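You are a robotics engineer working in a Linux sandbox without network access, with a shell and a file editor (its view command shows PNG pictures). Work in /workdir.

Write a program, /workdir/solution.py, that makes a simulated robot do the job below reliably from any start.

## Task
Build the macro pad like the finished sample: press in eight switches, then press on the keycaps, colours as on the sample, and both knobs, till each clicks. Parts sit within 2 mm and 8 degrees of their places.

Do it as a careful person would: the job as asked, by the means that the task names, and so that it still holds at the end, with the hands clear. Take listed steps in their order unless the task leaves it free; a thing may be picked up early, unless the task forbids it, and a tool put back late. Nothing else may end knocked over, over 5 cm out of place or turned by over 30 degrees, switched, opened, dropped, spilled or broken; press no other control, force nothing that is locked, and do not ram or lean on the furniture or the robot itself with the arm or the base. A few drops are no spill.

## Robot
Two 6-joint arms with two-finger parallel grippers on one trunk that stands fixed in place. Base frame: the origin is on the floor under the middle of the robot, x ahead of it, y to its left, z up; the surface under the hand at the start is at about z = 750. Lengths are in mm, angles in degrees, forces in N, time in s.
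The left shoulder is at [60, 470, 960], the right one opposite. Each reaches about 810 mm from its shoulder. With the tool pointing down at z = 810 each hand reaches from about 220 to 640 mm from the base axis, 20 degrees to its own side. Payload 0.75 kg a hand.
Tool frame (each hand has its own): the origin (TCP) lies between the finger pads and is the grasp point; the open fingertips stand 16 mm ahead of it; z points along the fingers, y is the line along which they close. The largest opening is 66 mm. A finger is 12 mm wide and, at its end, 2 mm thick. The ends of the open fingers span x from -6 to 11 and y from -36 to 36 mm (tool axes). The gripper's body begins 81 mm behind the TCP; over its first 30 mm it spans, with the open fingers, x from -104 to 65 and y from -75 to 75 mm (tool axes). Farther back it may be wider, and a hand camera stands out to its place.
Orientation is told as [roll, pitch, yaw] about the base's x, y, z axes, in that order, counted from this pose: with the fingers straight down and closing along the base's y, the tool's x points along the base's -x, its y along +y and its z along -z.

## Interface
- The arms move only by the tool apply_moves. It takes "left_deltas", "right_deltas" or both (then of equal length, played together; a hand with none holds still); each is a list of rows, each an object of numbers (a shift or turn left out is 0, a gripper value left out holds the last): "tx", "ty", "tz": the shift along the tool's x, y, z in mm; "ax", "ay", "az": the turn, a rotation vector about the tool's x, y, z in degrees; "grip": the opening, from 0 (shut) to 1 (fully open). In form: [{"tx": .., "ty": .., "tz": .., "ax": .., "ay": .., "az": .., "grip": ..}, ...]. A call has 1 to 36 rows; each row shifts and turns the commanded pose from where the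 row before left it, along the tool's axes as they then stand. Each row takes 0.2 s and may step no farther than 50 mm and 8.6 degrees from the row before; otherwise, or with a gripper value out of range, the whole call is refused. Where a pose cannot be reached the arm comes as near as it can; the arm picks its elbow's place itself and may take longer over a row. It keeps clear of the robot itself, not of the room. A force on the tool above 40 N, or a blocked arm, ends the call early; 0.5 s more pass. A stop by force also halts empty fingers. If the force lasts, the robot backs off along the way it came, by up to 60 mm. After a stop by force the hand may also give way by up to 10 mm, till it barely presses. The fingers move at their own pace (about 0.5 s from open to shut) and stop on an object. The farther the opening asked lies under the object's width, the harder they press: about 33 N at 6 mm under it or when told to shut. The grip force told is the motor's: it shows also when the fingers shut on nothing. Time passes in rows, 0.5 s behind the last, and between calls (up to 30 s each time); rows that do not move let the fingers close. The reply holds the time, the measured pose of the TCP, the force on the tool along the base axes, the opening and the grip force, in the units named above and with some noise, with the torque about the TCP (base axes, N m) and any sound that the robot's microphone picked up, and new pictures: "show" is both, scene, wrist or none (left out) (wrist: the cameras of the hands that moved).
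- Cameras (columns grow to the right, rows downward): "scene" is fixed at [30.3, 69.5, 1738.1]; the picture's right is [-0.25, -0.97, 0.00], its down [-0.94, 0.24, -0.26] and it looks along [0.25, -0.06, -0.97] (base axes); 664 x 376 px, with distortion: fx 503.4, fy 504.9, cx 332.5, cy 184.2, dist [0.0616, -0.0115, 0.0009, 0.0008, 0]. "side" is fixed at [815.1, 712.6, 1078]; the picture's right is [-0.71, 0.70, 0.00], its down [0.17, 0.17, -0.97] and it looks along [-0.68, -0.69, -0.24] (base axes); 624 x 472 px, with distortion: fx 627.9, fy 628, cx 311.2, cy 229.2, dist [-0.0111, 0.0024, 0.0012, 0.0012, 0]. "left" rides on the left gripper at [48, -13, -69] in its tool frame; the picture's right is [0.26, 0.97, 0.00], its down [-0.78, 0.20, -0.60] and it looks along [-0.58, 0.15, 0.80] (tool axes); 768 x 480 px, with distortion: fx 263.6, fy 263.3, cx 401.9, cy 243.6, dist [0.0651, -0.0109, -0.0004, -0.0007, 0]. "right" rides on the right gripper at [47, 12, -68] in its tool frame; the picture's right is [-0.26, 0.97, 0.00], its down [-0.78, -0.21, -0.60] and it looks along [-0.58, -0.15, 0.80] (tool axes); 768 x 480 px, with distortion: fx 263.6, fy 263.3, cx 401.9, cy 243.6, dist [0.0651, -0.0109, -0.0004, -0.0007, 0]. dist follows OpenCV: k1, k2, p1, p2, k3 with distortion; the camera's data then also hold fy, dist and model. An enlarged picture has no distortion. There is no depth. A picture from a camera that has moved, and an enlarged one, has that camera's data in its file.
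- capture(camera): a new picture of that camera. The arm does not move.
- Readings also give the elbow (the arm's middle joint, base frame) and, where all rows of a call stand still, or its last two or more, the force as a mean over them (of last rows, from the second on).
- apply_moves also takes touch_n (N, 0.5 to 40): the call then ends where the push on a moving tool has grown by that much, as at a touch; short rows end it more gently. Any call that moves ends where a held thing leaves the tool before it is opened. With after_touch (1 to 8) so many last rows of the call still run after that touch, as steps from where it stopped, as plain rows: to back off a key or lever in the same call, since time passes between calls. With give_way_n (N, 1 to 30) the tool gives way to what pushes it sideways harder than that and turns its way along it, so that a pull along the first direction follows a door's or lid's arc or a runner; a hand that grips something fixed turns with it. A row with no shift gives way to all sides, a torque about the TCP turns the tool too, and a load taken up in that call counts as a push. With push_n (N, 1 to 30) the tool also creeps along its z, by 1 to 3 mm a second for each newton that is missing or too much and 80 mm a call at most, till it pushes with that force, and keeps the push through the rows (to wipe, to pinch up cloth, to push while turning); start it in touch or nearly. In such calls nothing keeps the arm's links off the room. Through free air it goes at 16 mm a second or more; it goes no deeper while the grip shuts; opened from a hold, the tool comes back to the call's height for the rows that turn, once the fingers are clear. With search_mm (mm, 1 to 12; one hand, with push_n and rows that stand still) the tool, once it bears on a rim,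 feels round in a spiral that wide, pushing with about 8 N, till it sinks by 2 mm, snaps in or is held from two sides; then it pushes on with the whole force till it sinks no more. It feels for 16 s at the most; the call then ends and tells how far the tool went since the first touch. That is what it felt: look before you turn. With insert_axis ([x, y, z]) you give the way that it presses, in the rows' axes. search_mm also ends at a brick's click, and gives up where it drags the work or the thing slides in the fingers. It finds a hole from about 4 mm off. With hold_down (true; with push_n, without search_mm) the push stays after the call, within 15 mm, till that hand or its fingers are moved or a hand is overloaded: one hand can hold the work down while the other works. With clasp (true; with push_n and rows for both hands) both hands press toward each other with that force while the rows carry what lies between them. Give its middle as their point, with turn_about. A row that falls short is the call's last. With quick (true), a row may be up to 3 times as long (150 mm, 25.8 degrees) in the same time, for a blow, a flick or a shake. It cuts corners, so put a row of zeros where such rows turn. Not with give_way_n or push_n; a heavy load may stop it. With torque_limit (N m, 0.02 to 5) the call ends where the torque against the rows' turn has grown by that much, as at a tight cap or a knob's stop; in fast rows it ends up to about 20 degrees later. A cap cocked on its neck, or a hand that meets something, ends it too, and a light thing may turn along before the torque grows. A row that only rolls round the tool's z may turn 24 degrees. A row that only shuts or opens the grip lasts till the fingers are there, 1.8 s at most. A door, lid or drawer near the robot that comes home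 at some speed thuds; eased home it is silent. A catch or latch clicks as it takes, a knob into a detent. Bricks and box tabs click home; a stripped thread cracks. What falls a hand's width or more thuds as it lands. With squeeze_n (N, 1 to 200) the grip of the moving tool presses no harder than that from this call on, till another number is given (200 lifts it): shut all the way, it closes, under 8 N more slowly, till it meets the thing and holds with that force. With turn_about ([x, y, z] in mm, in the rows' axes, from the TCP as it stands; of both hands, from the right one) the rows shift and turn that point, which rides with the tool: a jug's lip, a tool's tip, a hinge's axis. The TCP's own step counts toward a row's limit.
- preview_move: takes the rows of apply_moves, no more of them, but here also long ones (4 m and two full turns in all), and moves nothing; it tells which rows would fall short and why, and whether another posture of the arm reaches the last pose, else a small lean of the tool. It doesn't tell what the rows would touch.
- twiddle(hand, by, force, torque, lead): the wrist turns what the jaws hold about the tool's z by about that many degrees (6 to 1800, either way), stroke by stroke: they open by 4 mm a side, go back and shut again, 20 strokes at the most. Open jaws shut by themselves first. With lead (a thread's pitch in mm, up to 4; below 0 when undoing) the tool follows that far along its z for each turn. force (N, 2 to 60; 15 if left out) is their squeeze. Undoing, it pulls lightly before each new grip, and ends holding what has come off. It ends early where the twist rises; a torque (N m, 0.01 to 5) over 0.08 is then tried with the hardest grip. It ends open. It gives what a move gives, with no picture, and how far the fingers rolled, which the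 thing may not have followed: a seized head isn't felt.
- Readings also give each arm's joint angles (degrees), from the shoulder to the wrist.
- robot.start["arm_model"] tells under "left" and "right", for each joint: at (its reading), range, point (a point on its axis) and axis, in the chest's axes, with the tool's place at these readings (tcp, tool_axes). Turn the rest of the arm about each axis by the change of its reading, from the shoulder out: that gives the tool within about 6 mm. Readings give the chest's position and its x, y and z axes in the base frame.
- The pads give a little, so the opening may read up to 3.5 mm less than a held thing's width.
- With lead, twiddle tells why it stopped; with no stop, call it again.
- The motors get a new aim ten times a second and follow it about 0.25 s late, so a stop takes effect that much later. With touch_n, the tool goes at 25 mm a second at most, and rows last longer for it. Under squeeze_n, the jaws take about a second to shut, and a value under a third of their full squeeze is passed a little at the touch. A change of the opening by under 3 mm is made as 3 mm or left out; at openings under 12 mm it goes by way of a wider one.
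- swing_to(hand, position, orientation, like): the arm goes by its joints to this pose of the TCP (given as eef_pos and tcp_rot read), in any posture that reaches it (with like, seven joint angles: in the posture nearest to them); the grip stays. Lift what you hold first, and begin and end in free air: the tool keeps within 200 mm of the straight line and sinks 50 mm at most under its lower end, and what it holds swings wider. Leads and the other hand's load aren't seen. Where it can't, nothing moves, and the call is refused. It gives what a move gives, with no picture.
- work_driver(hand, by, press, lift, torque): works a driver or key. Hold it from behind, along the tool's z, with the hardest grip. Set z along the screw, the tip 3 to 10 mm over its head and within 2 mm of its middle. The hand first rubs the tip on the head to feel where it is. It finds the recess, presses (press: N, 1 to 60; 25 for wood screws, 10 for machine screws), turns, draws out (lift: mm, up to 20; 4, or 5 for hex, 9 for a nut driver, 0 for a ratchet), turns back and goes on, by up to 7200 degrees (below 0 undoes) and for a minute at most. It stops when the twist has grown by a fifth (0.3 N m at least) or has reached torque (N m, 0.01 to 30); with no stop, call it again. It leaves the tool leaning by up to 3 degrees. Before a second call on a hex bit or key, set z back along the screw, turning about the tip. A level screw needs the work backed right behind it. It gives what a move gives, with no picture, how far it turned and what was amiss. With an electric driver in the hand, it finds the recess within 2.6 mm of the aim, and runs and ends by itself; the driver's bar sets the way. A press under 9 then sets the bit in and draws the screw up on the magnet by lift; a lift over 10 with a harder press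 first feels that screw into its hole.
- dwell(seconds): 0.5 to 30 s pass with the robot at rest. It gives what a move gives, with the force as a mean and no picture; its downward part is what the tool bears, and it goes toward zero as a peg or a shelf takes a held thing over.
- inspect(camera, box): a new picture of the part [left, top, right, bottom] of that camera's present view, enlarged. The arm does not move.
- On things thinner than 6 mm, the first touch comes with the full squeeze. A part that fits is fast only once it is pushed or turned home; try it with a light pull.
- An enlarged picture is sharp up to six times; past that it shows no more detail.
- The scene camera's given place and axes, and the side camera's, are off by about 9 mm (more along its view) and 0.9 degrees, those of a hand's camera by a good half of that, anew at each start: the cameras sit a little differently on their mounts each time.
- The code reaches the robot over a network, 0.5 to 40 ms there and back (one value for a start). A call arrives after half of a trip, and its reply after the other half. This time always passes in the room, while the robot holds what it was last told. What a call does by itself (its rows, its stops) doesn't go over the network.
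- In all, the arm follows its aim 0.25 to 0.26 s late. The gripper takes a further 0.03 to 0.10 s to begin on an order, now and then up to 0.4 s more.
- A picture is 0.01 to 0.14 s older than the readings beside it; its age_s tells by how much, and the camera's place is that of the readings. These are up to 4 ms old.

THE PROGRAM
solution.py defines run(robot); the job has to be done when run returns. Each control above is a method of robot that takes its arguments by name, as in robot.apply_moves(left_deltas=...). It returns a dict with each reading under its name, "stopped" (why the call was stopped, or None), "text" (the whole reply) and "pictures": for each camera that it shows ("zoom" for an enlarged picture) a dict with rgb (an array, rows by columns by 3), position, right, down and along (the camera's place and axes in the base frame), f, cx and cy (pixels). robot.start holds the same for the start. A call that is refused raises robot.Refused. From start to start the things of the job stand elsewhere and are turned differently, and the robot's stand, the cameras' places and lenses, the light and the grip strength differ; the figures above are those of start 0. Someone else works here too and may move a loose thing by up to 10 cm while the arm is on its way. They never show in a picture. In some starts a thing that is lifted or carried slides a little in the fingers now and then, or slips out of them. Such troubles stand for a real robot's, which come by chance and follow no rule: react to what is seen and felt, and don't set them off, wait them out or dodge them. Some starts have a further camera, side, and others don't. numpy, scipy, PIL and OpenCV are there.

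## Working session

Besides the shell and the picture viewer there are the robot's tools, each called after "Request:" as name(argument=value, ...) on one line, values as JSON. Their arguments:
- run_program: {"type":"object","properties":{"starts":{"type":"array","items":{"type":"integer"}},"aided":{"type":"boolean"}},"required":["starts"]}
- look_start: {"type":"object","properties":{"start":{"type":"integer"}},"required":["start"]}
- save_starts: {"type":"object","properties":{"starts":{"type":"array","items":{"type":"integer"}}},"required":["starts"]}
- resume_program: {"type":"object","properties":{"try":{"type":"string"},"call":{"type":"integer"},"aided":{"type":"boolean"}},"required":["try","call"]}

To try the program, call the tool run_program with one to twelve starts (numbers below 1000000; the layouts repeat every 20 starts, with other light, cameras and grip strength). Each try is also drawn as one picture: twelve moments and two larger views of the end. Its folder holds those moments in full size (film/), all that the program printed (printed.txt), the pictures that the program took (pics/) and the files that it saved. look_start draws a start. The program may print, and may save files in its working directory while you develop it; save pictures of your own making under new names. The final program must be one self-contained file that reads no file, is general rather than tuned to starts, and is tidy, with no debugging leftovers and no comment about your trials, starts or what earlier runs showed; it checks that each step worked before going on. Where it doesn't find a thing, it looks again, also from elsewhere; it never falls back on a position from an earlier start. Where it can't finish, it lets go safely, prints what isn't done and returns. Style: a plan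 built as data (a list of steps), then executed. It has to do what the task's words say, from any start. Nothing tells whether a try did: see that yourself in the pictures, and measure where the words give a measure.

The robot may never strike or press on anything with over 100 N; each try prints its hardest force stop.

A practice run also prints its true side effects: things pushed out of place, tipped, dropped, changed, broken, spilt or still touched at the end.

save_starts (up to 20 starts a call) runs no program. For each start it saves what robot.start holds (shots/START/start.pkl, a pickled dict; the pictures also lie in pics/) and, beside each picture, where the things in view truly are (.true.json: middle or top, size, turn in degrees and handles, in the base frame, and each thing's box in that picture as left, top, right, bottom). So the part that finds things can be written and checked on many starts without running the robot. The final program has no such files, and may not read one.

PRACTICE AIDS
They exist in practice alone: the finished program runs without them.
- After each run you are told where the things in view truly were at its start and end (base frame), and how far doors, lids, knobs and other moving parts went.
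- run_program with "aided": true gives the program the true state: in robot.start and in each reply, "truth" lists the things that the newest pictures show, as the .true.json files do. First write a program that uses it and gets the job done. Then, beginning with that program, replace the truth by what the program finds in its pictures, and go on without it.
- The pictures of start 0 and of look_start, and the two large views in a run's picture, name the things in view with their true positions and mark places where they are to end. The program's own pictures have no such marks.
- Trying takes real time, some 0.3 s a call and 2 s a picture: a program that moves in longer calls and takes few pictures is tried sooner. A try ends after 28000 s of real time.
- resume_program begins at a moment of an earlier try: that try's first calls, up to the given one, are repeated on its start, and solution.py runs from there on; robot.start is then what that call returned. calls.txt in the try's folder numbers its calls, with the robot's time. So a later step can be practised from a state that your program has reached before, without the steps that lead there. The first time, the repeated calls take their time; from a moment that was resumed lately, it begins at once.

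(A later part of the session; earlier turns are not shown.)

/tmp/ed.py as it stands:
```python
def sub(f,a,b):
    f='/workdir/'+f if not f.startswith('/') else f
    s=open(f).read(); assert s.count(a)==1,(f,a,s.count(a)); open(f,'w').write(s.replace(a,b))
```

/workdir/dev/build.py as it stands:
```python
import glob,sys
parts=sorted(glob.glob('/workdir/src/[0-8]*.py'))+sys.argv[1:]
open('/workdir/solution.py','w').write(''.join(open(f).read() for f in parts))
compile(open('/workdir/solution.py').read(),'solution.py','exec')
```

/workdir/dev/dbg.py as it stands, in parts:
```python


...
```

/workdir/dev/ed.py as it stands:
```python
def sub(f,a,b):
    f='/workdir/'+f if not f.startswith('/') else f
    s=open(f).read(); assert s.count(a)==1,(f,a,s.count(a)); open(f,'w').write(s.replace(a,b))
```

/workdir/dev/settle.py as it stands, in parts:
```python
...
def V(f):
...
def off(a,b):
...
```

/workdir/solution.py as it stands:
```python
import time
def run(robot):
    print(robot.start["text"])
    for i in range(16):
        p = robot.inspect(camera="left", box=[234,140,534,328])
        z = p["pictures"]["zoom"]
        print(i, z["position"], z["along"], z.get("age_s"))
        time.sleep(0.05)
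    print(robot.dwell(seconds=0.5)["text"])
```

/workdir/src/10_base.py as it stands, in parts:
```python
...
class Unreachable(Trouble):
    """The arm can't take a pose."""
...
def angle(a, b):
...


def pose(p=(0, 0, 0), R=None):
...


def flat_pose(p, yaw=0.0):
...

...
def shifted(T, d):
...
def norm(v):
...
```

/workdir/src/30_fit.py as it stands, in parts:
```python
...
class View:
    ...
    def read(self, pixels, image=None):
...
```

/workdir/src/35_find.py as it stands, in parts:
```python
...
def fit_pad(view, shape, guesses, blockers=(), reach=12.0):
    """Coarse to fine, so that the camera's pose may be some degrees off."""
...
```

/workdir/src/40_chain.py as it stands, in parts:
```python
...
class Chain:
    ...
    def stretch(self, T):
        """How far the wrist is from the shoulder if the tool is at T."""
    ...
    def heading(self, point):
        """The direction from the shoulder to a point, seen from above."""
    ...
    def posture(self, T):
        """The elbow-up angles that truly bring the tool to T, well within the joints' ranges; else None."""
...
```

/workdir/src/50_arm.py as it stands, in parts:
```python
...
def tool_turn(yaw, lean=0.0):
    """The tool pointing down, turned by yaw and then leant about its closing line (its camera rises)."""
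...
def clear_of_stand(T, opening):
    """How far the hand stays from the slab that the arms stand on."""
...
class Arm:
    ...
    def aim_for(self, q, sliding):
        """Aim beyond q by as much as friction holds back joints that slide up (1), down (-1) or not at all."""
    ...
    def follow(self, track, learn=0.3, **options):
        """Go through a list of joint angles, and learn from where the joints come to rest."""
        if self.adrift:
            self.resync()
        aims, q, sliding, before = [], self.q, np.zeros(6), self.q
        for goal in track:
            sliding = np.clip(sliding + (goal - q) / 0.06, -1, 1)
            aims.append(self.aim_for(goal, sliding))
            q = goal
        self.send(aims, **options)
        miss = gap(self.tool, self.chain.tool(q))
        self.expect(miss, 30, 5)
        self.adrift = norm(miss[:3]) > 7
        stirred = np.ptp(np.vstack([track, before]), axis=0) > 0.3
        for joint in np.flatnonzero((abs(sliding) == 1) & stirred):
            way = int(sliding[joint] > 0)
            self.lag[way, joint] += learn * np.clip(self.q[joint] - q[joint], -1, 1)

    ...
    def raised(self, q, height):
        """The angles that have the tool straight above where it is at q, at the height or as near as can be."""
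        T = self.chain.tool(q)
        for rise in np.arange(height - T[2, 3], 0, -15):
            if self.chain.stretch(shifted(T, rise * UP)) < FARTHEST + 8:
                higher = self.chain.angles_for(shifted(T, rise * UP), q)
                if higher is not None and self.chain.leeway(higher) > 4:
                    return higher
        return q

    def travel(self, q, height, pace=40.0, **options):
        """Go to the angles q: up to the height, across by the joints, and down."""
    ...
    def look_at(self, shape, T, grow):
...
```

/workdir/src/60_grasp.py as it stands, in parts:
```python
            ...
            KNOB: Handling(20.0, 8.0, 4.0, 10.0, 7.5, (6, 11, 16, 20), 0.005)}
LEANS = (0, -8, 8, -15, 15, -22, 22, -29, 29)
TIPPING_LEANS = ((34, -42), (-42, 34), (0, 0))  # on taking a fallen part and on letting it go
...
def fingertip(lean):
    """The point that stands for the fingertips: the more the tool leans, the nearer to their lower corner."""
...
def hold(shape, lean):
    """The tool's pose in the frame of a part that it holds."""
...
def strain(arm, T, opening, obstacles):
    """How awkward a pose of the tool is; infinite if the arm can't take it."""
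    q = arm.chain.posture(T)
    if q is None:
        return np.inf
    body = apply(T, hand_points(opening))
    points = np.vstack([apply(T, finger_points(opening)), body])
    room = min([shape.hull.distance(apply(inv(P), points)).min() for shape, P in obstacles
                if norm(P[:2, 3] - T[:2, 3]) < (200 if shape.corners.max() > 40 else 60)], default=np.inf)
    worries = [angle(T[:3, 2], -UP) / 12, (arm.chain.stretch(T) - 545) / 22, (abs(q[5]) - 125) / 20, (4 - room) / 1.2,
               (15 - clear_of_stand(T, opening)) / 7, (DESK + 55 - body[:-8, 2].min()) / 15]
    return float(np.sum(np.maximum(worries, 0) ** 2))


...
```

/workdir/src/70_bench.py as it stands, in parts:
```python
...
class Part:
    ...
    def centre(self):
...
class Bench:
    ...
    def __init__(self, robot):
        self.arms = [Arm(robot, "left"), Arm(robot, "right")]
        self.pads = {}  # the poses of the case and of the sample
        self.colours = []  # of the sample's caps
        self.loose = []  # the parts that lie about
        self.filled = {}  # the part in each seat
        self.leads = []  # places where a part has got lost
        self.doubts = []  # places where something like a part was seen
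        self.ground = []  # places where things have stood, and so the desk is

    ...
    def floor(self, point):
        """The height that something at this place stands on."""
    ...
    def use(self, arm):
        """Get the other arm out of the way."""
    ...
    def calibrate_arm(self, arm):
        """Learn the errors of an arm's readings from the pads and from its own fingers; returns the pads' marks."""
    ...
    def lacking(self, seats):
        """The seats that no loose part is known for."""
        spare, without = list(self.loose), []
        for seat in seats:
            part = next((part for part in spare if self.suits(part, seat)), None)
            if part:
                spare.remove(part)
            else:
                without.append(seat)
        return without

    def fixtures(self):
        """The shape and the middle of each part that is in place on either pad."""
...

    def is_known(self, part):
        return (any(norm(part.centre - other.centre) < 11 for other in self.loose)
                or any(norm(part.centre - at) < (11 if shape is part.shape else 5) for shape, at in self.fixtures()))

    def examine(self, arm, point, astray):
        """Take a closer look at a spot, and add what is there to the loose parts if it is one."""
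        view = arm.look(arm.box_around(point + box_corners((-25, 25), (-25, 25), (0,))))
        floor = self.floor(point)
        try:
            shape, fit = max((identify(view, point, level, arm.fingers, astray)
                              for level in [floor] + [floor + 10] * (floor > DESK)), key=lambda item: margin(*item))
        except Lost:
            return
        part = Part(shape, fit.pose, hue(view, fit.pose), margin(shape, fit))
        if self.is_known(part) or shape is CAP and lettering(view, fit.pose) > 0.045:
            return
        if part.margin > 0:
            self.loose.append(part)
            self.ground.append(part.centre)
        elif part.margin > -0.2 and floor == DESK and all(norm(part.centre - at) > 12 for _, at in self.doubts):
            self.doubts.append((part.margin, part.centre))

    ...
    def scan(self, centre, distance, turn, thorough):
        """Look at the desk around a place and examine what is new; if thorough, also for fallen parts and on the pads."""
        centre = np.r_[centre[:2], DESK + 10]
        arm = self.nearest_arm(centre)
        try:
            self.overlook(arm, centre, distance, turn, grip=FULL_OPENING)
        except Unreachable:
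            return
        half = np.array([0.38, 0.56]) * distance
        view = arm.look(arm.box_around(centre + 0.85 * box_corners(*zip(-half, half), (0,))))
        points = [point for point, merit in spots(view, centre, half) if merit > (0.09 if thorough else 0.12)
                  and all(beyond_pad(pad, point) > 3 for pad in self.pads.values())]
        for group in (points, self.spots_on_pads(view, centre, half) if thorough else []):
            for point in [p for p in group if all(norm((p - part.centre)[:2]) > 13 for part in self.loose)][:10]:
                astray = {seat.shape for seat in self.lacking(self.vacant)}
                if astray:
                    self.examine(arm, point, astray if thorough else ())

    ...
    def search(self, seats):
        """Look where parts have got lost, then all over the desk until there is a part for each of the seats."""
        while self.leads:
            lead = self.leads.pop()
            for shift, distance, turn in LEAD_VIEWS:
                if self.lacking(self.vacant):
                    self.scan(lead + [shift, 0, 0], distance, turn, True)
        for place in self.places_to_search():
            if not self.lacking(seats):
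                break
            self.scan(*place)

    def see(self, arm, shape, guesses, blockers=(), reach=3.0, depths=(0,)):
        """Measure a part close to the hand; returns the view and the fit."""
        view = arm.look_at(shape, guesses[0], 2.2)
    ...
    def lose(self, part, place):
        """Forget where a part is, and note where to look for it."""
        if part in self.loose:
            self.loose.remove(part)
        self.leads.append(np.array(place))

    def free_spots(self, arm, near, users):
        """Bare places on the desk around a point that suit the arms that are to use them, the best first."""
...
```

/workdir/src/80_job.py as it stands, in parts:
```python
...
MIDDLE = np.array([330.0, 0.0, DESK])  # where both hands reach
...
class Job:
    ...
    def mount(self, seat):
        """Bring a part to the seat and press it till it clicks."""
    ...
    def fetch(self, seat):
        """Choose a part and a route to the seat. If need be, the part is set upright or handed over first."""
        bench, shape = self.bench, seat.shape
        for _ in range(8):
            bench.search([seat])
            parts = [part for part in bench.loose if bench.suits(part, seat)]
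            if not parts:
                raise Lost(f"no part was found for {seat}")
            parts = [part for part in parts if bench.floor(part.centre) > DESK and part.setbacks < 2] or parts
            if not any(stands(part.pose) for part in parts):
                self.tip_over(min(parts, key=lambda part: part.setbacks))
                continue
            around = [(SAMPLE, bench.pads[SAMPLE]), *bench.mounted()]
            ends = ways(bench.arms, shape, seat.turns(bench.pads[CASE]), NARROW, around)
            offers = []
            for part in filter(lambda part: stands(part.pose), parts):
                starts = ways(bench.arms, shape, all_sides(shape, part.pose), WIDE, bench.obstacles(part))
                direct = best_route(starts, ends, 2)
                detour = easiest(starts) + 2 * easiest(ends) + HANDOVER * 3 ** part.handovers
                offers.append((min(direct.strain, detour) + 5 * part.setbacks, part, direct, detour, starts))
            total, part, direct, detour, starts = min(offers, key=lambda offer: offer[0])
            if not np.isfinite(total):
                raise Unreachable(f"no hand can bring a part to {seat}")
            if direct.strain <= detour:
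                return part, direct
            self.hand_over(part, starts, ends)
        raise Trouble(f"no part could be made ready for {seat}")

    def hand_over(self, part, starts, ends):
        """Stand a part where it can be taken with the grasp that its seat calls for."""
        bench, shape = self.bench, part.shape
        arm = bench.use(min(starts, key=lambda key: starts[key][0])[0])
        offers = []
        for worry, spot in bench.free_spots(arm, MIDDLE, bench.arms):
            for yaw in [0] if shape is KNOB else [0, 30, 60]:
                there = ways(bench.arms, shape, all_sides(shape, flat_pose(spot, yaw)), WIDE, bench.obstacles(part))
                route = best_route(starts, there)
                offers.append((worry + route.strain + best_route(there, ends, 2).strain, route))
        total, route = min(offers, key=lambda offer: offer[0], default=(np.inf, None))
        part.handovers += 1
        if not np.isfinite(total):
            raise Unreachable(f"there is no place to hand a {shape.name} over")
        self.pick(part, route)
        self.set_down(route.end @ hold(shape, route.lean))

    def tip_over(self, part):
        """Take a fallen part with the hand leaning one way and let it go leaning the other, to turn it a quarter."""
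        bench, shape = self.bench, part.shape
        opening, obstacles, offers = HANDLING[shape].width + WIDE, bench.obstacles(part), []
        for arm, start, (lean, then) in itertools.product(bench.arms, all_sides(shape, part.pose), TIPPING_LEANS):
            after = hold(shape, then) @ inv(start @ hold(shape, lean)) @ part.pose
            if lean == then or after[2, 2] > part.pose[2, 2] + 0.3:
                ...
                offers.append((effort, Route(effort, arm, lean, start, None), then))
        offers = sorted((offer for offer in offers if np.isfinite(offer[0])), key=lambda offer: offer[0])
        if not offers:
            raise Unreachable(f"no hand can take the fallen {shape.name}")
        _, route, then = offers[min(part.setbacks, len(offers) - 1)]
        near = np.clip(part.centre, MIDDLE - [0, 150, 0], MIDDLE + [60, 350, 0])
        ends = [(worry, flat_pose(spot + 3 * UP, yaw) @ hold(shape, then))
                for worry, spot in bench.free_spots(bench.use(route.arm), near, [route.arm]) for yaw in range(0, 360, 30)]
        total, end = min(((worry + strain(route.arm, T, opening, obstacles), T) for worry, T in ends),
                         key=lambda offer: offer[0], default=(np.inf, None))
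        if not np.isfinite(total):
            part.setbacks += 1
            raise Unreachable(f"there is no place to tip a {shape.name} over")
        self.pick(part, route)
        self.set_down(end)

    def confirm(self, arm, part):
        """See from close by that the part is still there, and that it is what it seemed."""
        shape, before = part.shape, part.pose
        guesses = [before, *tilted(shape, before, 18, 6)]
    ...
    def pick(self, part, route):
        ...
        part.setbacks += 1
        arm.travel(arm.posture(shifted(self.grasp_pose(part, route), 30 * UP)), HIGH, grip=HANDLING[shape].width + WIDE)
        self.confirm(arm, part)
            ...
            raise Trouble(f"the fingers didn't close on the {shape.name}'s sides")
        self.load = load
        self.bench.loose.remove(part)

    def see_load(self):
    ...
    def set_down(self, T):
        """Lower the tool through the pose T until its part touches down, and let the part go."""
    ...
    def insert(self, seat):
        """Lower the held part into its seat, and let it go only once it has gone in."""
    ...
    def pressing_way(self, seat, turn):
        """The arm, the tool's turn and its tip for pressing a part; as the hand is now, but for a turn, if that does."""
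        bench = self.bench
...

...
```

Request:
resume_program(try="026_start13", call=102)

```text
start 13: the program ran to its end; ended at 86 s after 17 calls; force stops 0; side effects: none; picture: runs/027_start13/film.png
truly, at the start (base frame, mm): macro pad case middle [462.0, 51.0, 765.0], turned -86.0 degrees; key switch middle [379.0, 140.0, 758.0], turned 69.0 degrees; red blank keycap middle [357.0, 14.0, 755.0], turned -11.0 degrees; key switch middle [347.0, 385.0, 758.0], turned 81.0 degrees; white blank keycap middle [339.0, 122.0, 755.0], turned -107.0 degrees; key switch middle [576.0, 193.0, 758.0], turned -117.0 degrees; teal blank keycap middle [334.0, -195.0, 760.0], turned -176.0 degrees; key switch middle [327.0, 333.0, 758.0], turned 179.0 degrees; yellow blank keycap middle [366.0, 54.0, 755.0], turned -104.0 degrees; key switch middle [464.0, 170.0, 758.0], turned 33.0 degrees; teal blank keycap middle [369.0, -122.0, 760.0], turned -71.0 degrees; key switch middle [555.0, 273.0, 758.0], turned -91.0 degrees; yellow blank keycap middle [274.0, 15.0, 755.0], turned 52.0 degrees; key switch middle [417.0, 370.0, 758.0], turned 106.0 degrees; white blank keycap middle [319.0, 35.0, 755.0], turned -154.0 degrees; key switch middle [278.0, 97.0, 758.0], turned 87.0 degrees
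truly, at the end (base frame, mm): macro pad case middle [462.0, 51.0, 765.0], turned -86.0 degrees; key switch middle [379.0, 140.0, 758.0], turned 69.0 degrees; red blank keycap middle [357.0, 14.0, 755.0], turned -11.0 degrees; key switch middle [347.0, 385.0, 758.0], turned 81.0 degrees; white blank keycap middle [339.0, 122.0, 755.0], turned -107.0 degrees; key switch middle [576.0, 193.0, 758.0], turned -117.0 degrees; teal blank keycap middle [334.0, -195.0, 760.0], turned -176.0 degrees; key switch middle [327.0, 333.0, 758.0], turned 179.0 degrees; yellow blank keycap middle [366.0, 54.0, 755.0], turned -104.0 degrees; key switch middle [464.0, 170.0, 758.0], turned 33.0 degrees; teal blank keycap middle [369.0, -122.0, 760.0], turned -71.0 degrees; key switch middle [555.0, 273.0, 758.0], turned -91.0 degrees; yellow blank keycap middle [274.0, 15.0, 755.0], turned 52.0 degrees; key switch middle [417.0, 370.0, 758.0], turned 106.0 degrees; white blank keycap middle [319.0, 35.0, 755.0], turned -154.0 degrees; key switch middle [278.0, 97.0, 758.0], turned 87.0 degrees
t: 83.7
left_eef_pos: [453.2, 263.2, 1010.2]
left_tcp_rot: [4.5, 11.3, -18.3]
left_ft_force: [1.2, 0.4, -3.4]
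left_torque: [-0.1, -0.19, -0.03]
left_opening: 65.5
left_gripper_force: 0.1
left_joint angles: [28.9, 26.1, 0.0, 63.5, -2.5, 102.3, 9.7]
left_elbow: [222.1, 381.1, 1203.0]
right_eef_pos: [268.9, -472.5, 1005.4]
right_tcp_rot: [-2.8, -1.3, 1.3]
right_ft_force: [4.8, 0.9, 1.0]
right_torque: [-0.03, -0.11, 0.0]
right_opening: 66.0
right_gripper_force: 0.0
right_joint angles: [2.0, -28.8, 0.0, 127.7, -2.9, 79.8, 1.2]
right_elbow: [-32.1, -473.0, 1251.9]
left joints allow a turn about the tool's z of: [180.0, -160.0]
chest position: [-0.1, 0.1, 960.0]
chest axes: [[1.0, 0.0, 0.0], [0.0, 1.0, 0.0], [0.0, 0.0, 1.0]]
0 [ 416.   256.9 1086.3] [ 0.4588  0.0759 -0.8853] 0.028
1 [ 415.5  257.  1085.8] [ 0.4562  0.0776 -0.8865] 0.028
2 [ 415.4  257.  1085.6] [ 0.4555  0.078  -0.8869] 0.042
3 [ 415.4  257.1 1085.5] [ 0.4552  0.0782 -0.887 ] 0.022
4 [ 415.2  257.2 1085.2] [ 0.4544  0.0784 -0.8873] 0.023
5 [ 415.1  257.2 1085.1] [ 0.454   0.0787 -0.8875] 0.036
6 [ 415.   257.2 1085.1] [ 0.4539  0.0787 -0.8876] 0.026
7 [ 415.5  256.9 1086.2] [ 0.4578  0.0768 -0.8857] 0.04
8 [ 415.7  256.8 1086.7] [ 0.4593  0.076  -0.885 ] 0.03
9 [ 415.5  256.9 1087.1] [ 0.4598  0.0758 -0.8848] 0.054
10 [ 415.5  256.9 1087.2] [ 0.4599  0.0757 -0.8847] 0.034
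11 [ 415.5  256.8 1087.2] [ 0.46    0.0756 -0.8847] 0.025
12 [ 415.5  256.8 1087.3] [ 0.4601  0.0756 -0.8846] 0.048
13 [ 415.5  256.8 1087.3] [ 0.4602  0.0755 -0.8846] 0.029
14 [ 415.5  256.8 1087.4] [ 0.4603  0.0754 -0.8845] 0.029
15 [ 415.5  256.8 1087.4] [ 0.4604  0.0754 -0.8845] 0.042
t: 86.1
left_eef_pos: [453.1, 262.9, 1011.5]
left_tcp_rot: [4.5, 11.1, -18.4]
left_ft_force: [0.5, 0.8, -3.7]
left_mean force: [0.47, 0.46, -4.48]
left_torque: [-0.05, -0.13, -0.03]
left_opening: 65.5
left_gripper_force: 0.0
left_joint angles: [28.9, 25.9, 0.0, 63.5, -2.5, 102.4, 9.8]
left_elbow: [222.0, 381.1, 1203.9]
right_eef_pos: [268.6, -472.6, 1005.3]
right_tcp_rot: [-2.8, -1.3, 1.3]
right_ft_force: [3.3, 1.5, 0.4]
right_mean force: [4.44, 0.6, 0.02]
right_torque: [-0.05, -0.09, -0.02]
right_opening: 66.0
right_gripper_force: 0.0
right_joint angles: [2.0, -28.8, 0.0, 127.8, -2.9, 79.8, 1.2]
right_elbow: [-32.1, -473.0, 1251.9]
chest position: [-0.1, 0.1, 960.0]
chest axes: [[1.0, 0.0, 0.0], [0.0, 1.0, 0.0], [0.0, 0.0, 1.0]]
```

```bash
cd /workdir && cat > /tmp/r.py <<'E'
import sys; sys.argv=sys.argv[:1]
exec(open('dev/settle.py').read())
fs=sorted(glob.glob('runs/027_start13/pics/*zoom.json'))[-16:]
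vs=[V(f)[0] for f in fs]
for f,v in zip(fs,vs): print(f[-13:],off(vs[-1],v))
ims=[cv2.resize(v.rgb[...,::-1],None,fx=.45,fy=.45,interpolation=cv2.INTER_AREA) for v in vs]
cv2.imwrite('dev/o.png',np.vstack([np.hstack(ims[i:i+4]) for i in range(0,12,4)]))
E
python3 /tmp/r.py
```

```text
117_zoom.json (array([ 1.94, -4.65]), 0.26992395520210266)
118_zoom.json (array([ 1.44, -3.97]), 0.31194499135017395)
119_zoom.json (array([ 1.27, -3.46]), 0.3545015752315521)
120_zoom.json (array([ 0.93, -2.62]), 0.44965019822120667)
121_zoom.json (array([ 0.68, -1.77]), 0.5501933097839355)
122_zoom.json (array([ 0.51, -1.27]), 0.6427282094955444)
123_zoom.json (array([ 0.17, -0.42]), 0.7577016353607178)
124_zoom.json (array([ 0.08, -0.25]), 0.8724608421325684)
125_zoom.json (array([ 0.  , -0.08]), 0.9435911774635315)
126_zoom.json (array([0., 0.]), 0.9484235644340515)
127_zoom.json (array([0., 0.]), 0.9793731570243835)
128_zoom.json (array([0., 0.]), 0.9811855554580688)
129_zoom.json (array([0., 0.]), 0.9846228957176208)
130_zoom.json (array([0., 0.]), 0.9878565073013306)
131_zoom.json (array([0., 0.]), 0.990010678768158)
132_zoom.json (array([0., 0.]), 0.9999979734420776)
```

View /workdir/dev/o.png

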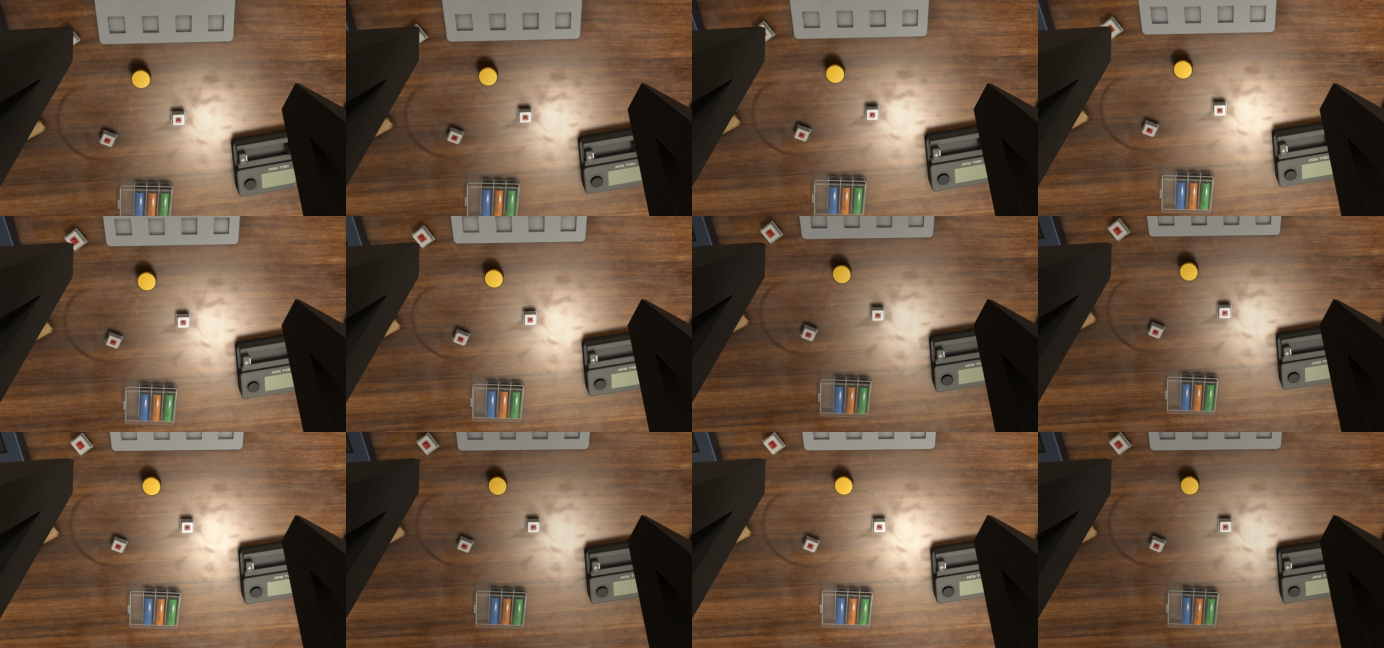

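```bash
cd /workdir && cat > dev/exp12.py <<'E'

def run(robot):
    job=Job(robot); b=job.bench; arm=b.arms[0]
    marks=b.calibrate_arm(arm); b.pads={k:v.pose for k,v in marks.items()}
    P=b.pads[SAMPLE]; h=arm.chain.heading(P[:3,3]); out=rot([0,0,h])
    for z,lean in ((1000,20),(880,10)):
        R=out@rot([0,-lean,0])@tool_turn(0 if z>900 else 180)
        def at(r): return pose(np.r_[(arm.chain.shoulder+out[:,0]*r)[:2],z],R)
        rs=np.arange(400,700,.25); S=np.array([arm.chain.stretch(at(r)) for r in rs])
        first=True
        for s in (540,560,575,585,590,594,597,600,602,604,585,560,600,540):
            T=at(rs[np.argmin(abs(S-s))])
            try:
                if first: arm.travel(arm.posture(T),HIGH,grip=66); first=False
                else: arm.go(T)
            except Trouble as e: print('trouble',e); continue
            line=f'z{z} s{s} now {arm.chain.stretch(arm.tool):.1f} elbow {arm.q[2]:.1f} '
            for k in range(2):
                shape=SAMPLE if z>900 else CASE; P=b.pads[shape]
                v=arm.look_at(shape,P,1.8)
                if k==0: r=robot.dwell(seconds=1.5)
                try:
                    f=fit_pad(v,shape,[P],arm.fingers,35); line+=f' | {f.score:.2f} {gap(P,f.pose).round(1)}'
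                except Lost: line+=' | lost'
            print(line,r['left_joint angles'],r['left_ft_force'])
E
python3 dev/build.py dev/dbg.py dev/trace.py dev/exp12.py && python3 -c "import ast;ast.parse(open('solution.py').read())"
```

```text
(no output)
```

Request:
run_program(starts=[13,1])

```text
start 13: the program ran to its end; ended at 70 s after 79 calls; force stops 0; side effects: none; picture: runs/028_start13/film.png
truly, at the start (base frame, mm): macro pad case middle [462.0, 51.0, 765.0], turned -86.0 degrees; key switch middle [379.0, 140.0, 758.0], turned 69.0 degrees; red blank keycap middle [357.0, 14.0, 755.0], turned -11.0 degrees; key switch middle [347.0, 385.0, 758.0], turned 81.0 degrees; white blank keycap middle [339.0, 122.0, 755.0], turned -107.0 degrees; key switch middle [576.0, 193.0, 758.0], turned -117.0 degrees; teal blank keycap middle [334.0, -195.0, 760.0], turned -176.0 degrees; key switch middle [327.0, 333.0, 758.0], turned 179.0 degrees; yellow blank keycap middle [366.0, 54.0, 755.0], turned -104.0 degrees; key switch middle [464.0, 170.0, 758.0], turned 33.0 degrees; teal blank keycap middle [369.0, -122.0, 760.0], turned -71.0 degrees; key switch middle [555.0, 273.0, 758.0], turned -91.0 degrees; yellow blank keycap middle [274.0, 15.0, 755.0], turned 52.0 degrees; key switch middle [417.0, 370.0, 758.0], turned 106.0 degrees; white blank keycap middle [319.0, 35.0, 755.0], turned -154.0 degrees; key switch middle [278.0, 97.0, 758.0], turned 87.0 degrees
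truly, at the end (base frame, mm): macro pad case middle [462.0, 51.0, 765.0], turned -86.0 degrees; key switch middle [379.0, 140.0, 758.0], turned 69.0 degrees; red blank keycap middle [357.0, 14.0, 755.0], turned -11.0 degrees; key switch middle [347.0, 385.0, 758.0], turned 81.0 degrees; white blank keycap middle [339.0, 122.0, 755.0], turned -107.0 degrees; key switch middle [576.0, 193.0, 758.0], turned -117.0 degrees; teal blank keycap middle [334.0, -195.0, 760.0], turned -176.0 degrees; key switch middle [327.0, 333.0, 758.0], turned 179.0 degrees; yellow blank keycap middle [366.0, 54.0, 755.0], turned -104.0 degrees; key switch middle [464.0, 170.0, 758.0], turned 33.0 degrees; teal blank keycap middle [369.0, -122.0, 760.0], turned -71.0 degrees; key switch middle [555.0, 273.0, 758.0], turned -91.0 degrees; yellow blank keycap middle [274.0, 15.0, 755.0], turned 52.0 degrees; key switch middle [417.0, 370.0, 758.0], turned 106.0 degrees; white blank keycap middle [319.0, 35.0, 755.0], turned -154.0 degrees; key switch middle [278.0, 97.0, 758.0], turned 87.0 degrees

start 1: the program ran to its end; ended at 71 s after 79 calls; force stops 0; side effects: none; picture: runs/028_start1/film.png
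truly, at the start (base frame, mm): macro pad case middle [505.0, 42.0, 765.0], turned -92.0 degrees; key switch middle [609.0, 232.0, 758.0], turned -176.0 degrees; red blank keycap middle [468.0, -247.0, 755.0], turned -120.0 degrees; key switch middle [596.0, -29.0, 758.0], turned -116.0 degrees; white blank keycap middle [474.0, -292.0, 755.0], turned 139.0 degrees; key switch middle [422.0, 10.0, 758.0], turned -102.0 degrees; teal blank keycap middle [420.0, -297.0, 755.0], turned 58.0 degrees; key switch middle [332.0, 64.0, 758.0], turned -79.0 degrees; yellow blank keycap middle [414.0, 69.0, 755.0], turned -178.0 degrees; key switch middle [604.0, 112.0, 758.0], turned -44.0 degrees; teal blank keycap middle [395.0, -191.0, 760.0], turned 143.0 degrees; key switch middle [375.0, -83.0, 763.0], turned 36.0 degrees; yellow blank keycap middle [376.0, 156.0, 755.0], turned 47.0 degrees; key switch middle [484.0, 322.0, 758.0], turned 123.0 degrees; white blank keycap middle [385.0, 7.0, 755.0], turned 132.0 degrees; key switch middle [345.0, 105.0, 758.0], turned 170.0 degrees
truly, at the end (base frame, mm): macro pad case middle [505.0, 42.0, 765.0], turned -92.0 degrees; key switch middle [609.0, 232.0, 758.0], turned -176.0 degrees; red blank keycap middle [468.0, -247.0, 755.0], turned -120.0 degrees; key switch middle [596.0, -29.0, 758.0], turned -116.0 degrees; white blank keycap middle [474.0, -292.0, 755.0], turned 139.0 degrees; key switch middle [422.0, 10.0, 758.0], turned -102.0 degrees; teal blank keycap middle [420.0, -297.0, 755.0], turned 58.0 degrees; key switch middle [332.0, 64.0, 758.0], turned -79.0 degrees; yellow blank keycap middle [414.0, 69.0, 755.0], turned -178.0 degrees; key switch middle [604.0, 112.0, 758.0], turned -44.0 degrees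; teal blank keycap middle [395.0, -191.0, 760.0], turned 143.0 degrees; key switch middle [375.0, -83.0, 763.0], turned 36.0 degrees; yellow blank keycap middle [376.0, 156.0, 755.0], turned 47.0 degrees; key switch middle [484.0, 322.0, 758.0], turned 123.0 degrees; white blank keycap middle [385.0, 7.0, 755.0], turned 132.0 degrees; key switch middle [345.0, 105.0, 758.0], turned 170.0 degrees
```

```bash
cd /workdir && for s in 13 1; do grep -v snap runs/028_start$s/log.txt | cut -c1-230; done
```

```text
   resync right 0.0 travel
   resync left 3.3 travel
   resync left 8.1 travel
calibrated left t 21.0 n 8 misfit 2.7 [ 0.02  0.04 -0.95  2.7  -2.57  3.32  1.35  0.15  6.75  0.29  0.53  0.01]
z1000 s540 now 540.0 elbow 66.1  | 0.58 [ 0.8 -1.  -1.3 -0.1 -0.4  0. ] | 0.58 [ 0.7 -0.8 -1.   0.1 -0.3  0.1] [55.3, 26.7, 0.0, 66.4, -2.7, 70.3, -3.2] [6.4, -9.3, 1.0]
z1000 s560 now 559.4 elbow 57.4  | 0.60 [ 1.  -0.9 -1.1 -0.1 -0.4 -0. ] | 0.57 [ 0.6 -0.4 -0.3  0.3 -0.3  0.1] [55.5, 32.2, 0.0, 57.0, -3.1, 74.3, -3.3] [-6.3, 11.0, -3.5]
z1000 s575 now 574.1 elbow 49.4  | 0.59 [ 0.8 -0.3 -0.4  0.2 -0.1 -0. ] | 0.59 [ 1.  -0.5 -1.1 -0.2 -0.5 -0.1] [55.5, 37.0, 0.0, 48.7, -2.7, 77.7, -3.3] [-8.1, 11.1, -4.1]
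z1000 s585 now 585.2 elbow 42.2  | 0.60 [ 0.6 -0.3 -0.7 -0.2 -0.4 -0.1] | 0.61 [ 0.4 -0.1 -0.5 -0.  -0.3 -0.1] [55.5, 40.8, 0.0, 41.9, -3.0, 80.8, -3.3] [-9.4, 12.9, -5.2]
z1000 s590 now 589.8 elbow 38.6  | 0.60 [ 0.3 -0.3 -0.1  0.  -0.3 -0. ] | 0.60 [ 0.2 -0.2 -0.2 -0.1 -0.4 -0.1] [55.4, 43.0, 0.0, 38.0, -3.0, 82.5, -3.4] [-9.6, 12.4, -5.6]
z1000 s594 now 592.6 elbow 36.2  | 0.60 [ 0.8 -0.4 -0.7 -0.2 -0.5 -0.1] | 0.60 [ 0.6 -0.3 -0.3 -0.1 -0.3 -0.1] [55.4, 44.2, 0.0, 35.6, -2.8, 83.3, -3.2] [-8.8, 12.2, -4.3]
z1000 s597 now 599.3 elbow 29.1  | 0.60 [ 0.5 -0.2 -0.7  0.2 -0.4 -0.1] | 0.61 [ 0.8 -0.5 -0.   0.1 -0.3 -0.1] [55.4, 47.4, 0.0, 29.3, -2.8, 86.8, -3.3] [-8.4, 10.4, -3.6]
z1000 s600 now 600.7 elbow 27.1  | 0.60 [ 1.1 -0.7 -0.1  0.3 -0.5 -0.1] | 0.61 [ 0.9 -0.8  0.4  0.3 -0.5 -0.1] [55.4, 48.9, 0.0, 26.5, -2.8, 87.9, -3.3] [-8.2, 11.8, -4.5]
z1000 s602 now 603.3 elbow 22.7  | 0.61 [ 1.2 -0.8 -0.8  0.1 -0.4 -0.2] | 0.60 [ 1.1 -1.   0.5  0.2 -0.4 -0.1] [55.3, 50.0, 0.0, 25.0, -2.7, 88.7, -3.3] [-5.6, 8.0, -2.1]
z1000 s604 now 604.2 elbow 20.6  | 0.62 [ 1.4 -1.  -0.3  0.4 -0.3 -0.2] | 0.61 [ 2.1 -1.8  0.3  0.1 -0.5 -0.3] [55.3, 52.2, 0.0, 19.9, -2.7, 90.9, -3.4] [1.3, -2.7, 2.8]
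z1000 s585 now 583.5 elbow 43.4  | 0.29 [-10.3 -17.   41.5   4.3  -7.8   2.2] | 0.59 [ 0.6 -0.  -0.9 -0.1 -0.6 -0. ] [55.3, 38.9, 0.0, 43.2, -2.7, 80.3, -3.4] [-1.7, 3.4, -1.8]
z1000 s560 now 559.2 elbow 57.4  | 0.58 [ 0.5 -0.1 -1.1  0.2 -0.3  0.1] | 0.58 [ 0.6 -0.2 -0.9  0.2 -0.3  0. ] [55.2, 32.4, 0.0, 57.1, -2.7, 74.1, -3.3] [9.1, -12.2, 1.9]
z1000 s600 now 599.2 elbow 29.2  | 0.26 [15.5 14.8  4.9  2.9 -5.6  0.7] | 0.62 [ 0.7 -0.2  0.   0.2 -0.3 -0.1] [55.4, 47.8, 0.0, 28.1, -2.8, 86.5, -3.4] [0.9, -0.5, 3.3]
z1000 s540 now 539.0 elbow 66.5  | 0.57 [ 5.6 -8.3  8.8 -1.  -1.   0. ] | 0.59 [ 0.8 -1.2 -1.5 -0.3 -0.4 -0.1] [55.3, 27.2, 0.0, 66.5, -2.8, 70.8, -3.0] [0.8, -0.4, -3.7]
trouble the left hand has no good posture at [380.   8. 880.]
trouble the left hand has no good posture at [391.  -9. 880.]
trouble the left hand has no good posture at [400. -21. 880.]
trouble the left hand has no good posture at [406. -30. 880.]
trouble the left hand has no good posture at [409. -34. 880.]
trouble the left hand has no good posture at [411. -37. 880.]
trouble the left hand has no good posture at [413. -40. 880.]
trouble the left hand has no good posture at [415. -42. 880.]
trouble the left hand has no good posture at [416. -44. 880.]
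trouble the left hand has no good posture at [417. -45. 880.]
trouble the left hand has no good posture at [406. -30. 880.]
trouble the left hand has no good posture at [391.  -9. 880.]
trouble the left hand has no good posture at [415. -42. 880.]
trouble the left hand has no good posture at [380.   8. 880.]
   resync right 0.0 travel
   resync left 3.5 travel
   resync left 7.8 travel
   resync left 14.0 travel
calibrated left t 21.9 n 8 misfit 3.2 [ 0.01 -0.16 -0.16 -1.7   0.03 -0.35  1.18 -1.86 12.08 -0.    0.08  0.11]
z1000 s540 now 539.3 elbow 65.6  | 0.61 [-1.  -1.1  0.2  0.4 -0.4  0.4] | 0.62 [-0.3 -0.3  0.2  0.4 -0.3  0.5] [53.8, 26.6, 0.0, 65.8, 1.7, 67.5, 0.4] [6.8, -9.2, 2.5]
z1000 s560 now 559.9 elbow 56.3  | 0.58 [ 0.4 -0.9 -0.   0.3 -0.4  0.4] | 0.58 [ 0.1 -0.5 -0.1  0.2 -0.3  0.4] [53.8, 32.4, 0.0, 56.3, 1.4, 71.5, 0.7] [-7.5, 9.9, -3.4]
z1000 s575 now 574.9 elbow 48.2  | 0.63 [ 0.  -0.5 -0.2  0.2 -0.3  0.3] | 0.62 [-0.1 -0.2 -0.2  0.1 -0.3  0.2] [53.8, 37.0, 0.0, 48.4, 1.5, 74.8, 0.4] [-8.2, 10.4, -4.4]
z1000 s585 now 584.5 elbow 41.9  | 0.62 [ 0.2 -0.6 -0.6 -0.1 -0.4  0.1] | 0.62 [ 0.2 -0.6 -1.  -0.1 -0.4  0.1] [53.8, 40.7, 0.0, 41.8, 1.5, 77.7, 0.4] [-9.2, 11.0, -3.7]
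z1000 s590 now 590.3 elbow 37.4  | 0.50 [ 0.5 -2.2 -4.9 -1.3 -1.8  1.3] | 0.49 [ 0.6 -2.3 -4.9 -1.5 -1.7  1.2] [53.8, 42.8, 0.0, 37.9, 1.5, 79.6, 0.4] [-10.0, 11.6, -5.6]
z1000 s594 now 594.0 elbow 34.1  | 0.49 [ 0.5 -2.2 -4.5 -1.3 -1.5  1.2] | 0.62 [-0.  -0.1 -0.6 -0.1 -0.2  0.1] [53.8, 44.8, 0.0, 34.3, 1.5, 81.2, 0.4] [-8.8, 11.9, -4.6]
z1000 s597 now 597.3 elbow 30.7  | 0.62 [ 0.1 -0.4 -1.7 -0.1 -0.2  0. ] | 0.50 [ 0.5 -1.9 -4.  -1.2 -1.2  0.7] [53.8, 46.4, 0.0, 31.3, 1.5, 82.6, 0.4] [-9.5, 12.6, -4.8]
z1000 s600 now 600.7 elbow 26.3  | 0.64 [ 0.3 -0.4 -0.9 -0.  -0.2  0.1] | 0.63 [ 0.   0.  -0.6  0.1 -0.2  0.1] [53.7, 48.6, 0.0, 26.9, 1.5, 84.8, 0.4] [-6.1, 8.8, -3.2]
z1000 s602 now 602.4 elbow 23.7  | 0.60 [-0.1  0.1 -0.1  0.1 -0.2  0.1] | 0.62 [ 0.1 -0.2 -0.9 -0.1 -0.2  0.1] [53.8, 49.7, 0.0, 24.9, 1.2, 85.5, 0.4] [-7.9, 11.7, -3.3]
z1000 s604 now 602.6 elbow 23.3  | 0.62 [ 0.1 -0.2 -0.8 -0.1 -0.2  0.1] | 0.63 [-0.1 -0.1 -0.4  0.1 -0.2  0.2] [53.8, 51.3, 0.0, 21.7, 1.5, 86.9, 0.1] [-8.5, 11.3, -3.4]
z1000 s585 now 586.4 elbow 40.5  | 0.63 [-0.4  0.5 -2.   0.  -0.2  0.2] | 0.61 [ 0.4 -0.6 -1.3 -0.1 -0.4  0.1] [53.8, 40.8, 0.0, 41.9, 1.4, 77.8, 0.4] [10.4, -14.6, 3.0]
z1000 s560 now 561.3 elbow 55.6  | 0.60 [-1.9 -0.6  0.1  0.2 -0.2  0.4] | 0.59 [-0.2 -0.3  0.2  0.3 -0.4  0.4] [53.7, 32.1, 0.0, 56.7, 1.8, 71.3, 0.5] [7.1, -9.4, 2.3]
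z1000 s600 now 599.2 elbow 28.4  | 0.63 [ 0.3 -0.7 -0.3  0.1 -0.1  0.1] | 0.63 [-0.2 -0.1 -0.5  0.  -0.2  0.1] [53.7, 47.9, 0.0, 28.5, 1.5, 83.8, 0.3] [-8.9, 13.2, -4.4]
z1000 s540 now 541.8 elbow 64.6  | 0.62 [-0.8  1.  -0.1  0.5 -0.3  0.6] | 0.62 [-0.1 -0.   0.4  0.4 -0.3  0.5] [53.7, 26.8, 0.0, 65.4, 1.5, 68.1, 0.4] [7.0, -8.9, 1.2]
trouble the left hand has no good posture at [393.  17. 880.]
trouble the left hand has no good posture at [405.   1. 880.]
trouble the left hand has no good posture at [414. -11. 880.]
trouble the left hand has no good posture at [420. -20. 880.]
trouble the left hand has no good posture at [423. -24. 880.]
trouble the left hand has no good posture at [425. -27. 880.]
trouble the left hand has no good posture at [427. -30. 880.]
trouble the left hand has no good posture at [429. -32. 880.]
trouble the left hand has no good posture at [430. -34. 880.]
trouble the left hand has no good posture at [431. -35. 880.]
trouble the left hand has no good posture at [420. -20. 880.]
trouble the left hand has no good posture at [405.   1. 880.]
trouble the left hand has no good posture at [429. -32. 880.]
trouble the left hand has no good posture at [393.  17. 880.]
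```

```bash
cd /workdir && cat > /tmp/e.py <<'E'
from ed import sub
sub('src/50_arm.py',"< FARTHEST + 8:","< FARTHEST + 3:")
sub('src/50_arm.py','''        aims, q, sliding, before = [], self.q, np.zeros(6), self.q
        for goal in track:
            sliding = np.clip(sliding + (goal - q) / 0.06, -1, 1)
            aims.append(self.aim_for(goal, sliding))
            q = goal
''','''        aims, q, sliding, before = [], self.q, np.zeros(6), self.q
        for goal in track:
            sliding = np.clip(sliding + (goal - q) / 0.06, -1, 1)
            steps = 1 + int(abs(goal[2] - q[2]) / (0.14 * min(goal[2], q[2]) + 1))  # a straight elbow swings out
            aims += [self.aim_for(station, sliding) for station in np.linspace(q, goal, steps + 1)[1:]]
            q = goal
''')
sub('src/60_grasp.py',"LEANS = (0, -8, 8, -15, 15, -22, 22, -29, 29)","LEANS = (0, -8, 8, -15, 15, -22, 22, -29, 29, -35, 35, -41)")
sub('src/60_grasp.py','''    worries = [angle(T[:3, 2], -UP) / 12, (arm.chain.stretch(T) - 545) / 22, (abs(q[5]) - 125) / 20, (4 - room) / 1.2,
               (15 - clear_of_stand(T, opening)) / 7, (DESK + 55 - body[:-8, 2].min()) / 15]
    return float(np.sum(np.maximum(worries, 0) ** 2))
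''','''    height = body[:-8, 2].min() - DESK
    slant = angle(T[:3, :3] @ (arm.chain.mount[:3, 3] - fingertip(0)), UP)
    worries = [angle(T[:3, 2], -UP) / 12, (arm.chain.stretch(T) - 545) / 18, (abs(q[5]) - 125) / 20, (4 - room) / 1.2,
               (15 - clear_of_stand(T, opening)) / 7, (55 - height) / 15, (slant - 45) / 10]
    return float(np.sum(np.maximum(worries, 0) ** 2)) if height > 10 else np.inf
''')
sub('src/70_bench.py','''        self.leads = []  # places where a part has got lost
''','''        self.leads = []  # places where a part has got lost
        self.lost = []  # the parts that were given up, where they were last known to be
''')
sub('src/70_bench.py','''        """The seats that no loose part is known for."""
        spare, without = list(self.loose), []
''','''        """The seats that no trusty loose part is known for."""
        spare, without = [part for part in self.loose if part.setbacks < 3], []
''')
sub('src/70_bench.py','''    def is_known(self, part):
        return (any(norm(part.centre - other.centre) < 11 for other in self.loose)
                or any(norm(part.centre - at) < (11 if shape is part.shape else 5) for shape, at in self.fixtures()))
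''','''    def is_known(self, part):
        """Whether what was taken for a new part is an old one, or an empty socket."""
        sockets = [seat.pose(self.pads[CASE])[:2, 3] for seat in self.vacant if seat.shape is SWITCH]
        return (any(norm(part.centre - other.centre) < 11 for other in self.loose)
                or any(norm(part.centre - at) < (11 if shape is part.shape else 5) for shape, at in self.fixtures())
                or part.pose[2, 2] < -0.9 and any(norm(part.centre[:2] - at) < 4 for at in sockets))
''')
sub('src/70_bench.py','''        if part.margin > 0:
            self.loose.append(part)
''','''        if part.margin > 0:
            part.setbacks = max([old.setbacks for old in self.lost if norm(old.centre - part.centre) < 10], default=0)
            self.loose.append(part)
''')
sub('src/70_bench.py','''            if not self.lacking(seats):
                break
            self.scan(*place)
''','''            if not self.lacking(seats):
                return
            self.scan(*place)
        for part in self.loose:
            part.setbacks %= 3
''')
sub('src/70_bench.py','''            self.loose.remove(part)
        self.leads.append(np.array(place))
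''','''            self.loose.remove(part)
        self.lost.append(part)
        self.leads.append(np.array(place))
''')
sub('src/70_bench.py','''        """Look at the desk around a place and examine what is new; if thorough, also for fallen parts and on the pads."""''','''        """Examine what is new around a place; if thorough, look also for fallen parts and on the pads."""''')
sub('src/80_job.py','''            parts = [part for part in parts if bench.floor(part.centre) > DESK and part.setbacks < 2] or parts
''','''            parts = [part for part in parts if part.setbacks < 3] or parts
            parts = [part for part in parts if bench.floor(part.centre) > DESK and part.setbacks < 2] or parts
''')
sub('src/80_job.py','''            if not np.isfinite(total):
                raise Unreachable(f"no hand can bring a part to {seat}")
            if direct.strain <= detour:
                return part, direct
            self.hand_over(part, starts, ends)
''','''            part.setbacks += 1
            if not np.isfinite(total):
                raise Unreachable(f"no hand can bring a part to {seat}")
            if direct.strain <= detour:
                return part, direct
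            self.hand_over(part, starts, ends)
            part.setbacks -= 1
''')
sub('src/80_job.py','''        offers = sorted((offer for offer in offers if np.isfinite(offer[0])), key=lambda offer: offer[0])
        if not offers:
            raise Unreachable(f"no hand can take the fallen {shape.name}")
        _, route, then = offers[min(part.setbacks, len(offers) - 1)]
        near = np.clip(part.centre, MIDDLE - [0, 150, 0], MIDDLE + [60, 350, 0])
        ends = [(worry, flat_pose(spot + 3 * UP, yaw) @ hold(shape, then))
                for worry, spot in bench.free_spots(bench.use(route.arm), near, [route.arm]) for yaw in range(0, 360, 30)]
''','''        offers = sorted((offer for offer in offers if np.isfinite(offer[0])), key=lambda offer: offer[0])
        part.setbacks += 1
        if not offers:
            raise Unreachable(f"no hand can take the fallen {shape.name}")
        _, route, then = offers[min(part.setbacks, len(offers)) - 1]
        near = np.clip(part.centre, MIDDLE - [0, 150, 0], MIDDLE + [60, 350, 0])
        ends = [(worry, flat_pose(spot + 3 * UP, yaw) @ hold(shape, then)) for worry, spot
                in bench.free_spots(bench.use(route.arm), near, [route.arm]) for yaw in range(0, 360, 30)]
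''')
sub('src/80_job.py','''            part.setbacks += 1
            raise Unreachable(f"there is no place to tip a {shape.name} over")
        self.pick(part, route)
        self.set_down(end)
''','''            raise Unreachable(f"there is no place to tip a {shape.name} over")
        self.pick(part, route)
        part.setbacks = 0
        self.set_down(end)
''')
sub('src/80_job.py','''        part.setbacks += 1
        arm.travel(arm.posture(shifted(self.grasp_pose''','''        arm.travel(arm.posture(shifted(self.grasp_pose''')
sub('src/80_job.py','''"""The arm, the tool's turn and its tip for pressing a part; as the hand is now, but for a turn, if that does."""''','''"""The arm, the tool's turn and its tip for pressing a part; if it does, as the hand is now but for a turn."""''')
E
cd /workdir && PYTHONPATH=dev python3 /tmp/e.py && python3 dev/build.py && awk 'length>120{print FILENAME": "FNR}' solution.py; python3 dev/build.py dev/dbg.py dev/trace.py && python3 -c "
import sys; sys.path.insert(0,'dev')
from core import *" && echo ok
```

```text
ok
```

```bash
cd /workdir && cat > /tmp/e.py <<'E'
from ed import sub
sub('src/80_job.py','''        self.load = load
        self.bench.loose.remove(part)
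''','''        self.load, part.setbacks = load, 1
        self.bench.loose.remove(part)
''')
sub('src/80_job.py','''            part.setbacks -= 1
''','')
sub('src/80_job.py','''        self.pick(part, route)
        part.setbacks = 0
        self.set_down(end)
''','''        self.pick(part, route)
        self.set_down(end)
        part.setbacks = 0
''')
sub('src/80_job.py','''        self.set_down(route.end @ hold(shape, route.lean))
''','''        self.set_down(route.end @ hold(shape, route.lean))
        part.setbacks = 0
''')
E
PYTHONPATH=dev python3 /tmp/e.py && python3 dev/build.py dev/dbg.py dev/trace.py && python3 -c "
import sys; sys.path.insert(0,'dev')
from core import *" && echo ok; cat > dev/lg.sh <<'E'
#!/bin/bash
# summary of a run's logs
for d in runs/$1*; do echo "=== $d"; grep -v "snap \|^     \|^scan\|^    [a-z]\|resync\|^   held\|^INSERT\|^PRESS\|^PICK\|^PUT\|^spots\|heard: snap'\] None\|^colours" $d/log.txt | cut -c1-${2:-170} | tail -${3:-30}; done
E
chmod +x dev/lg.sh
```

```text
ok
```

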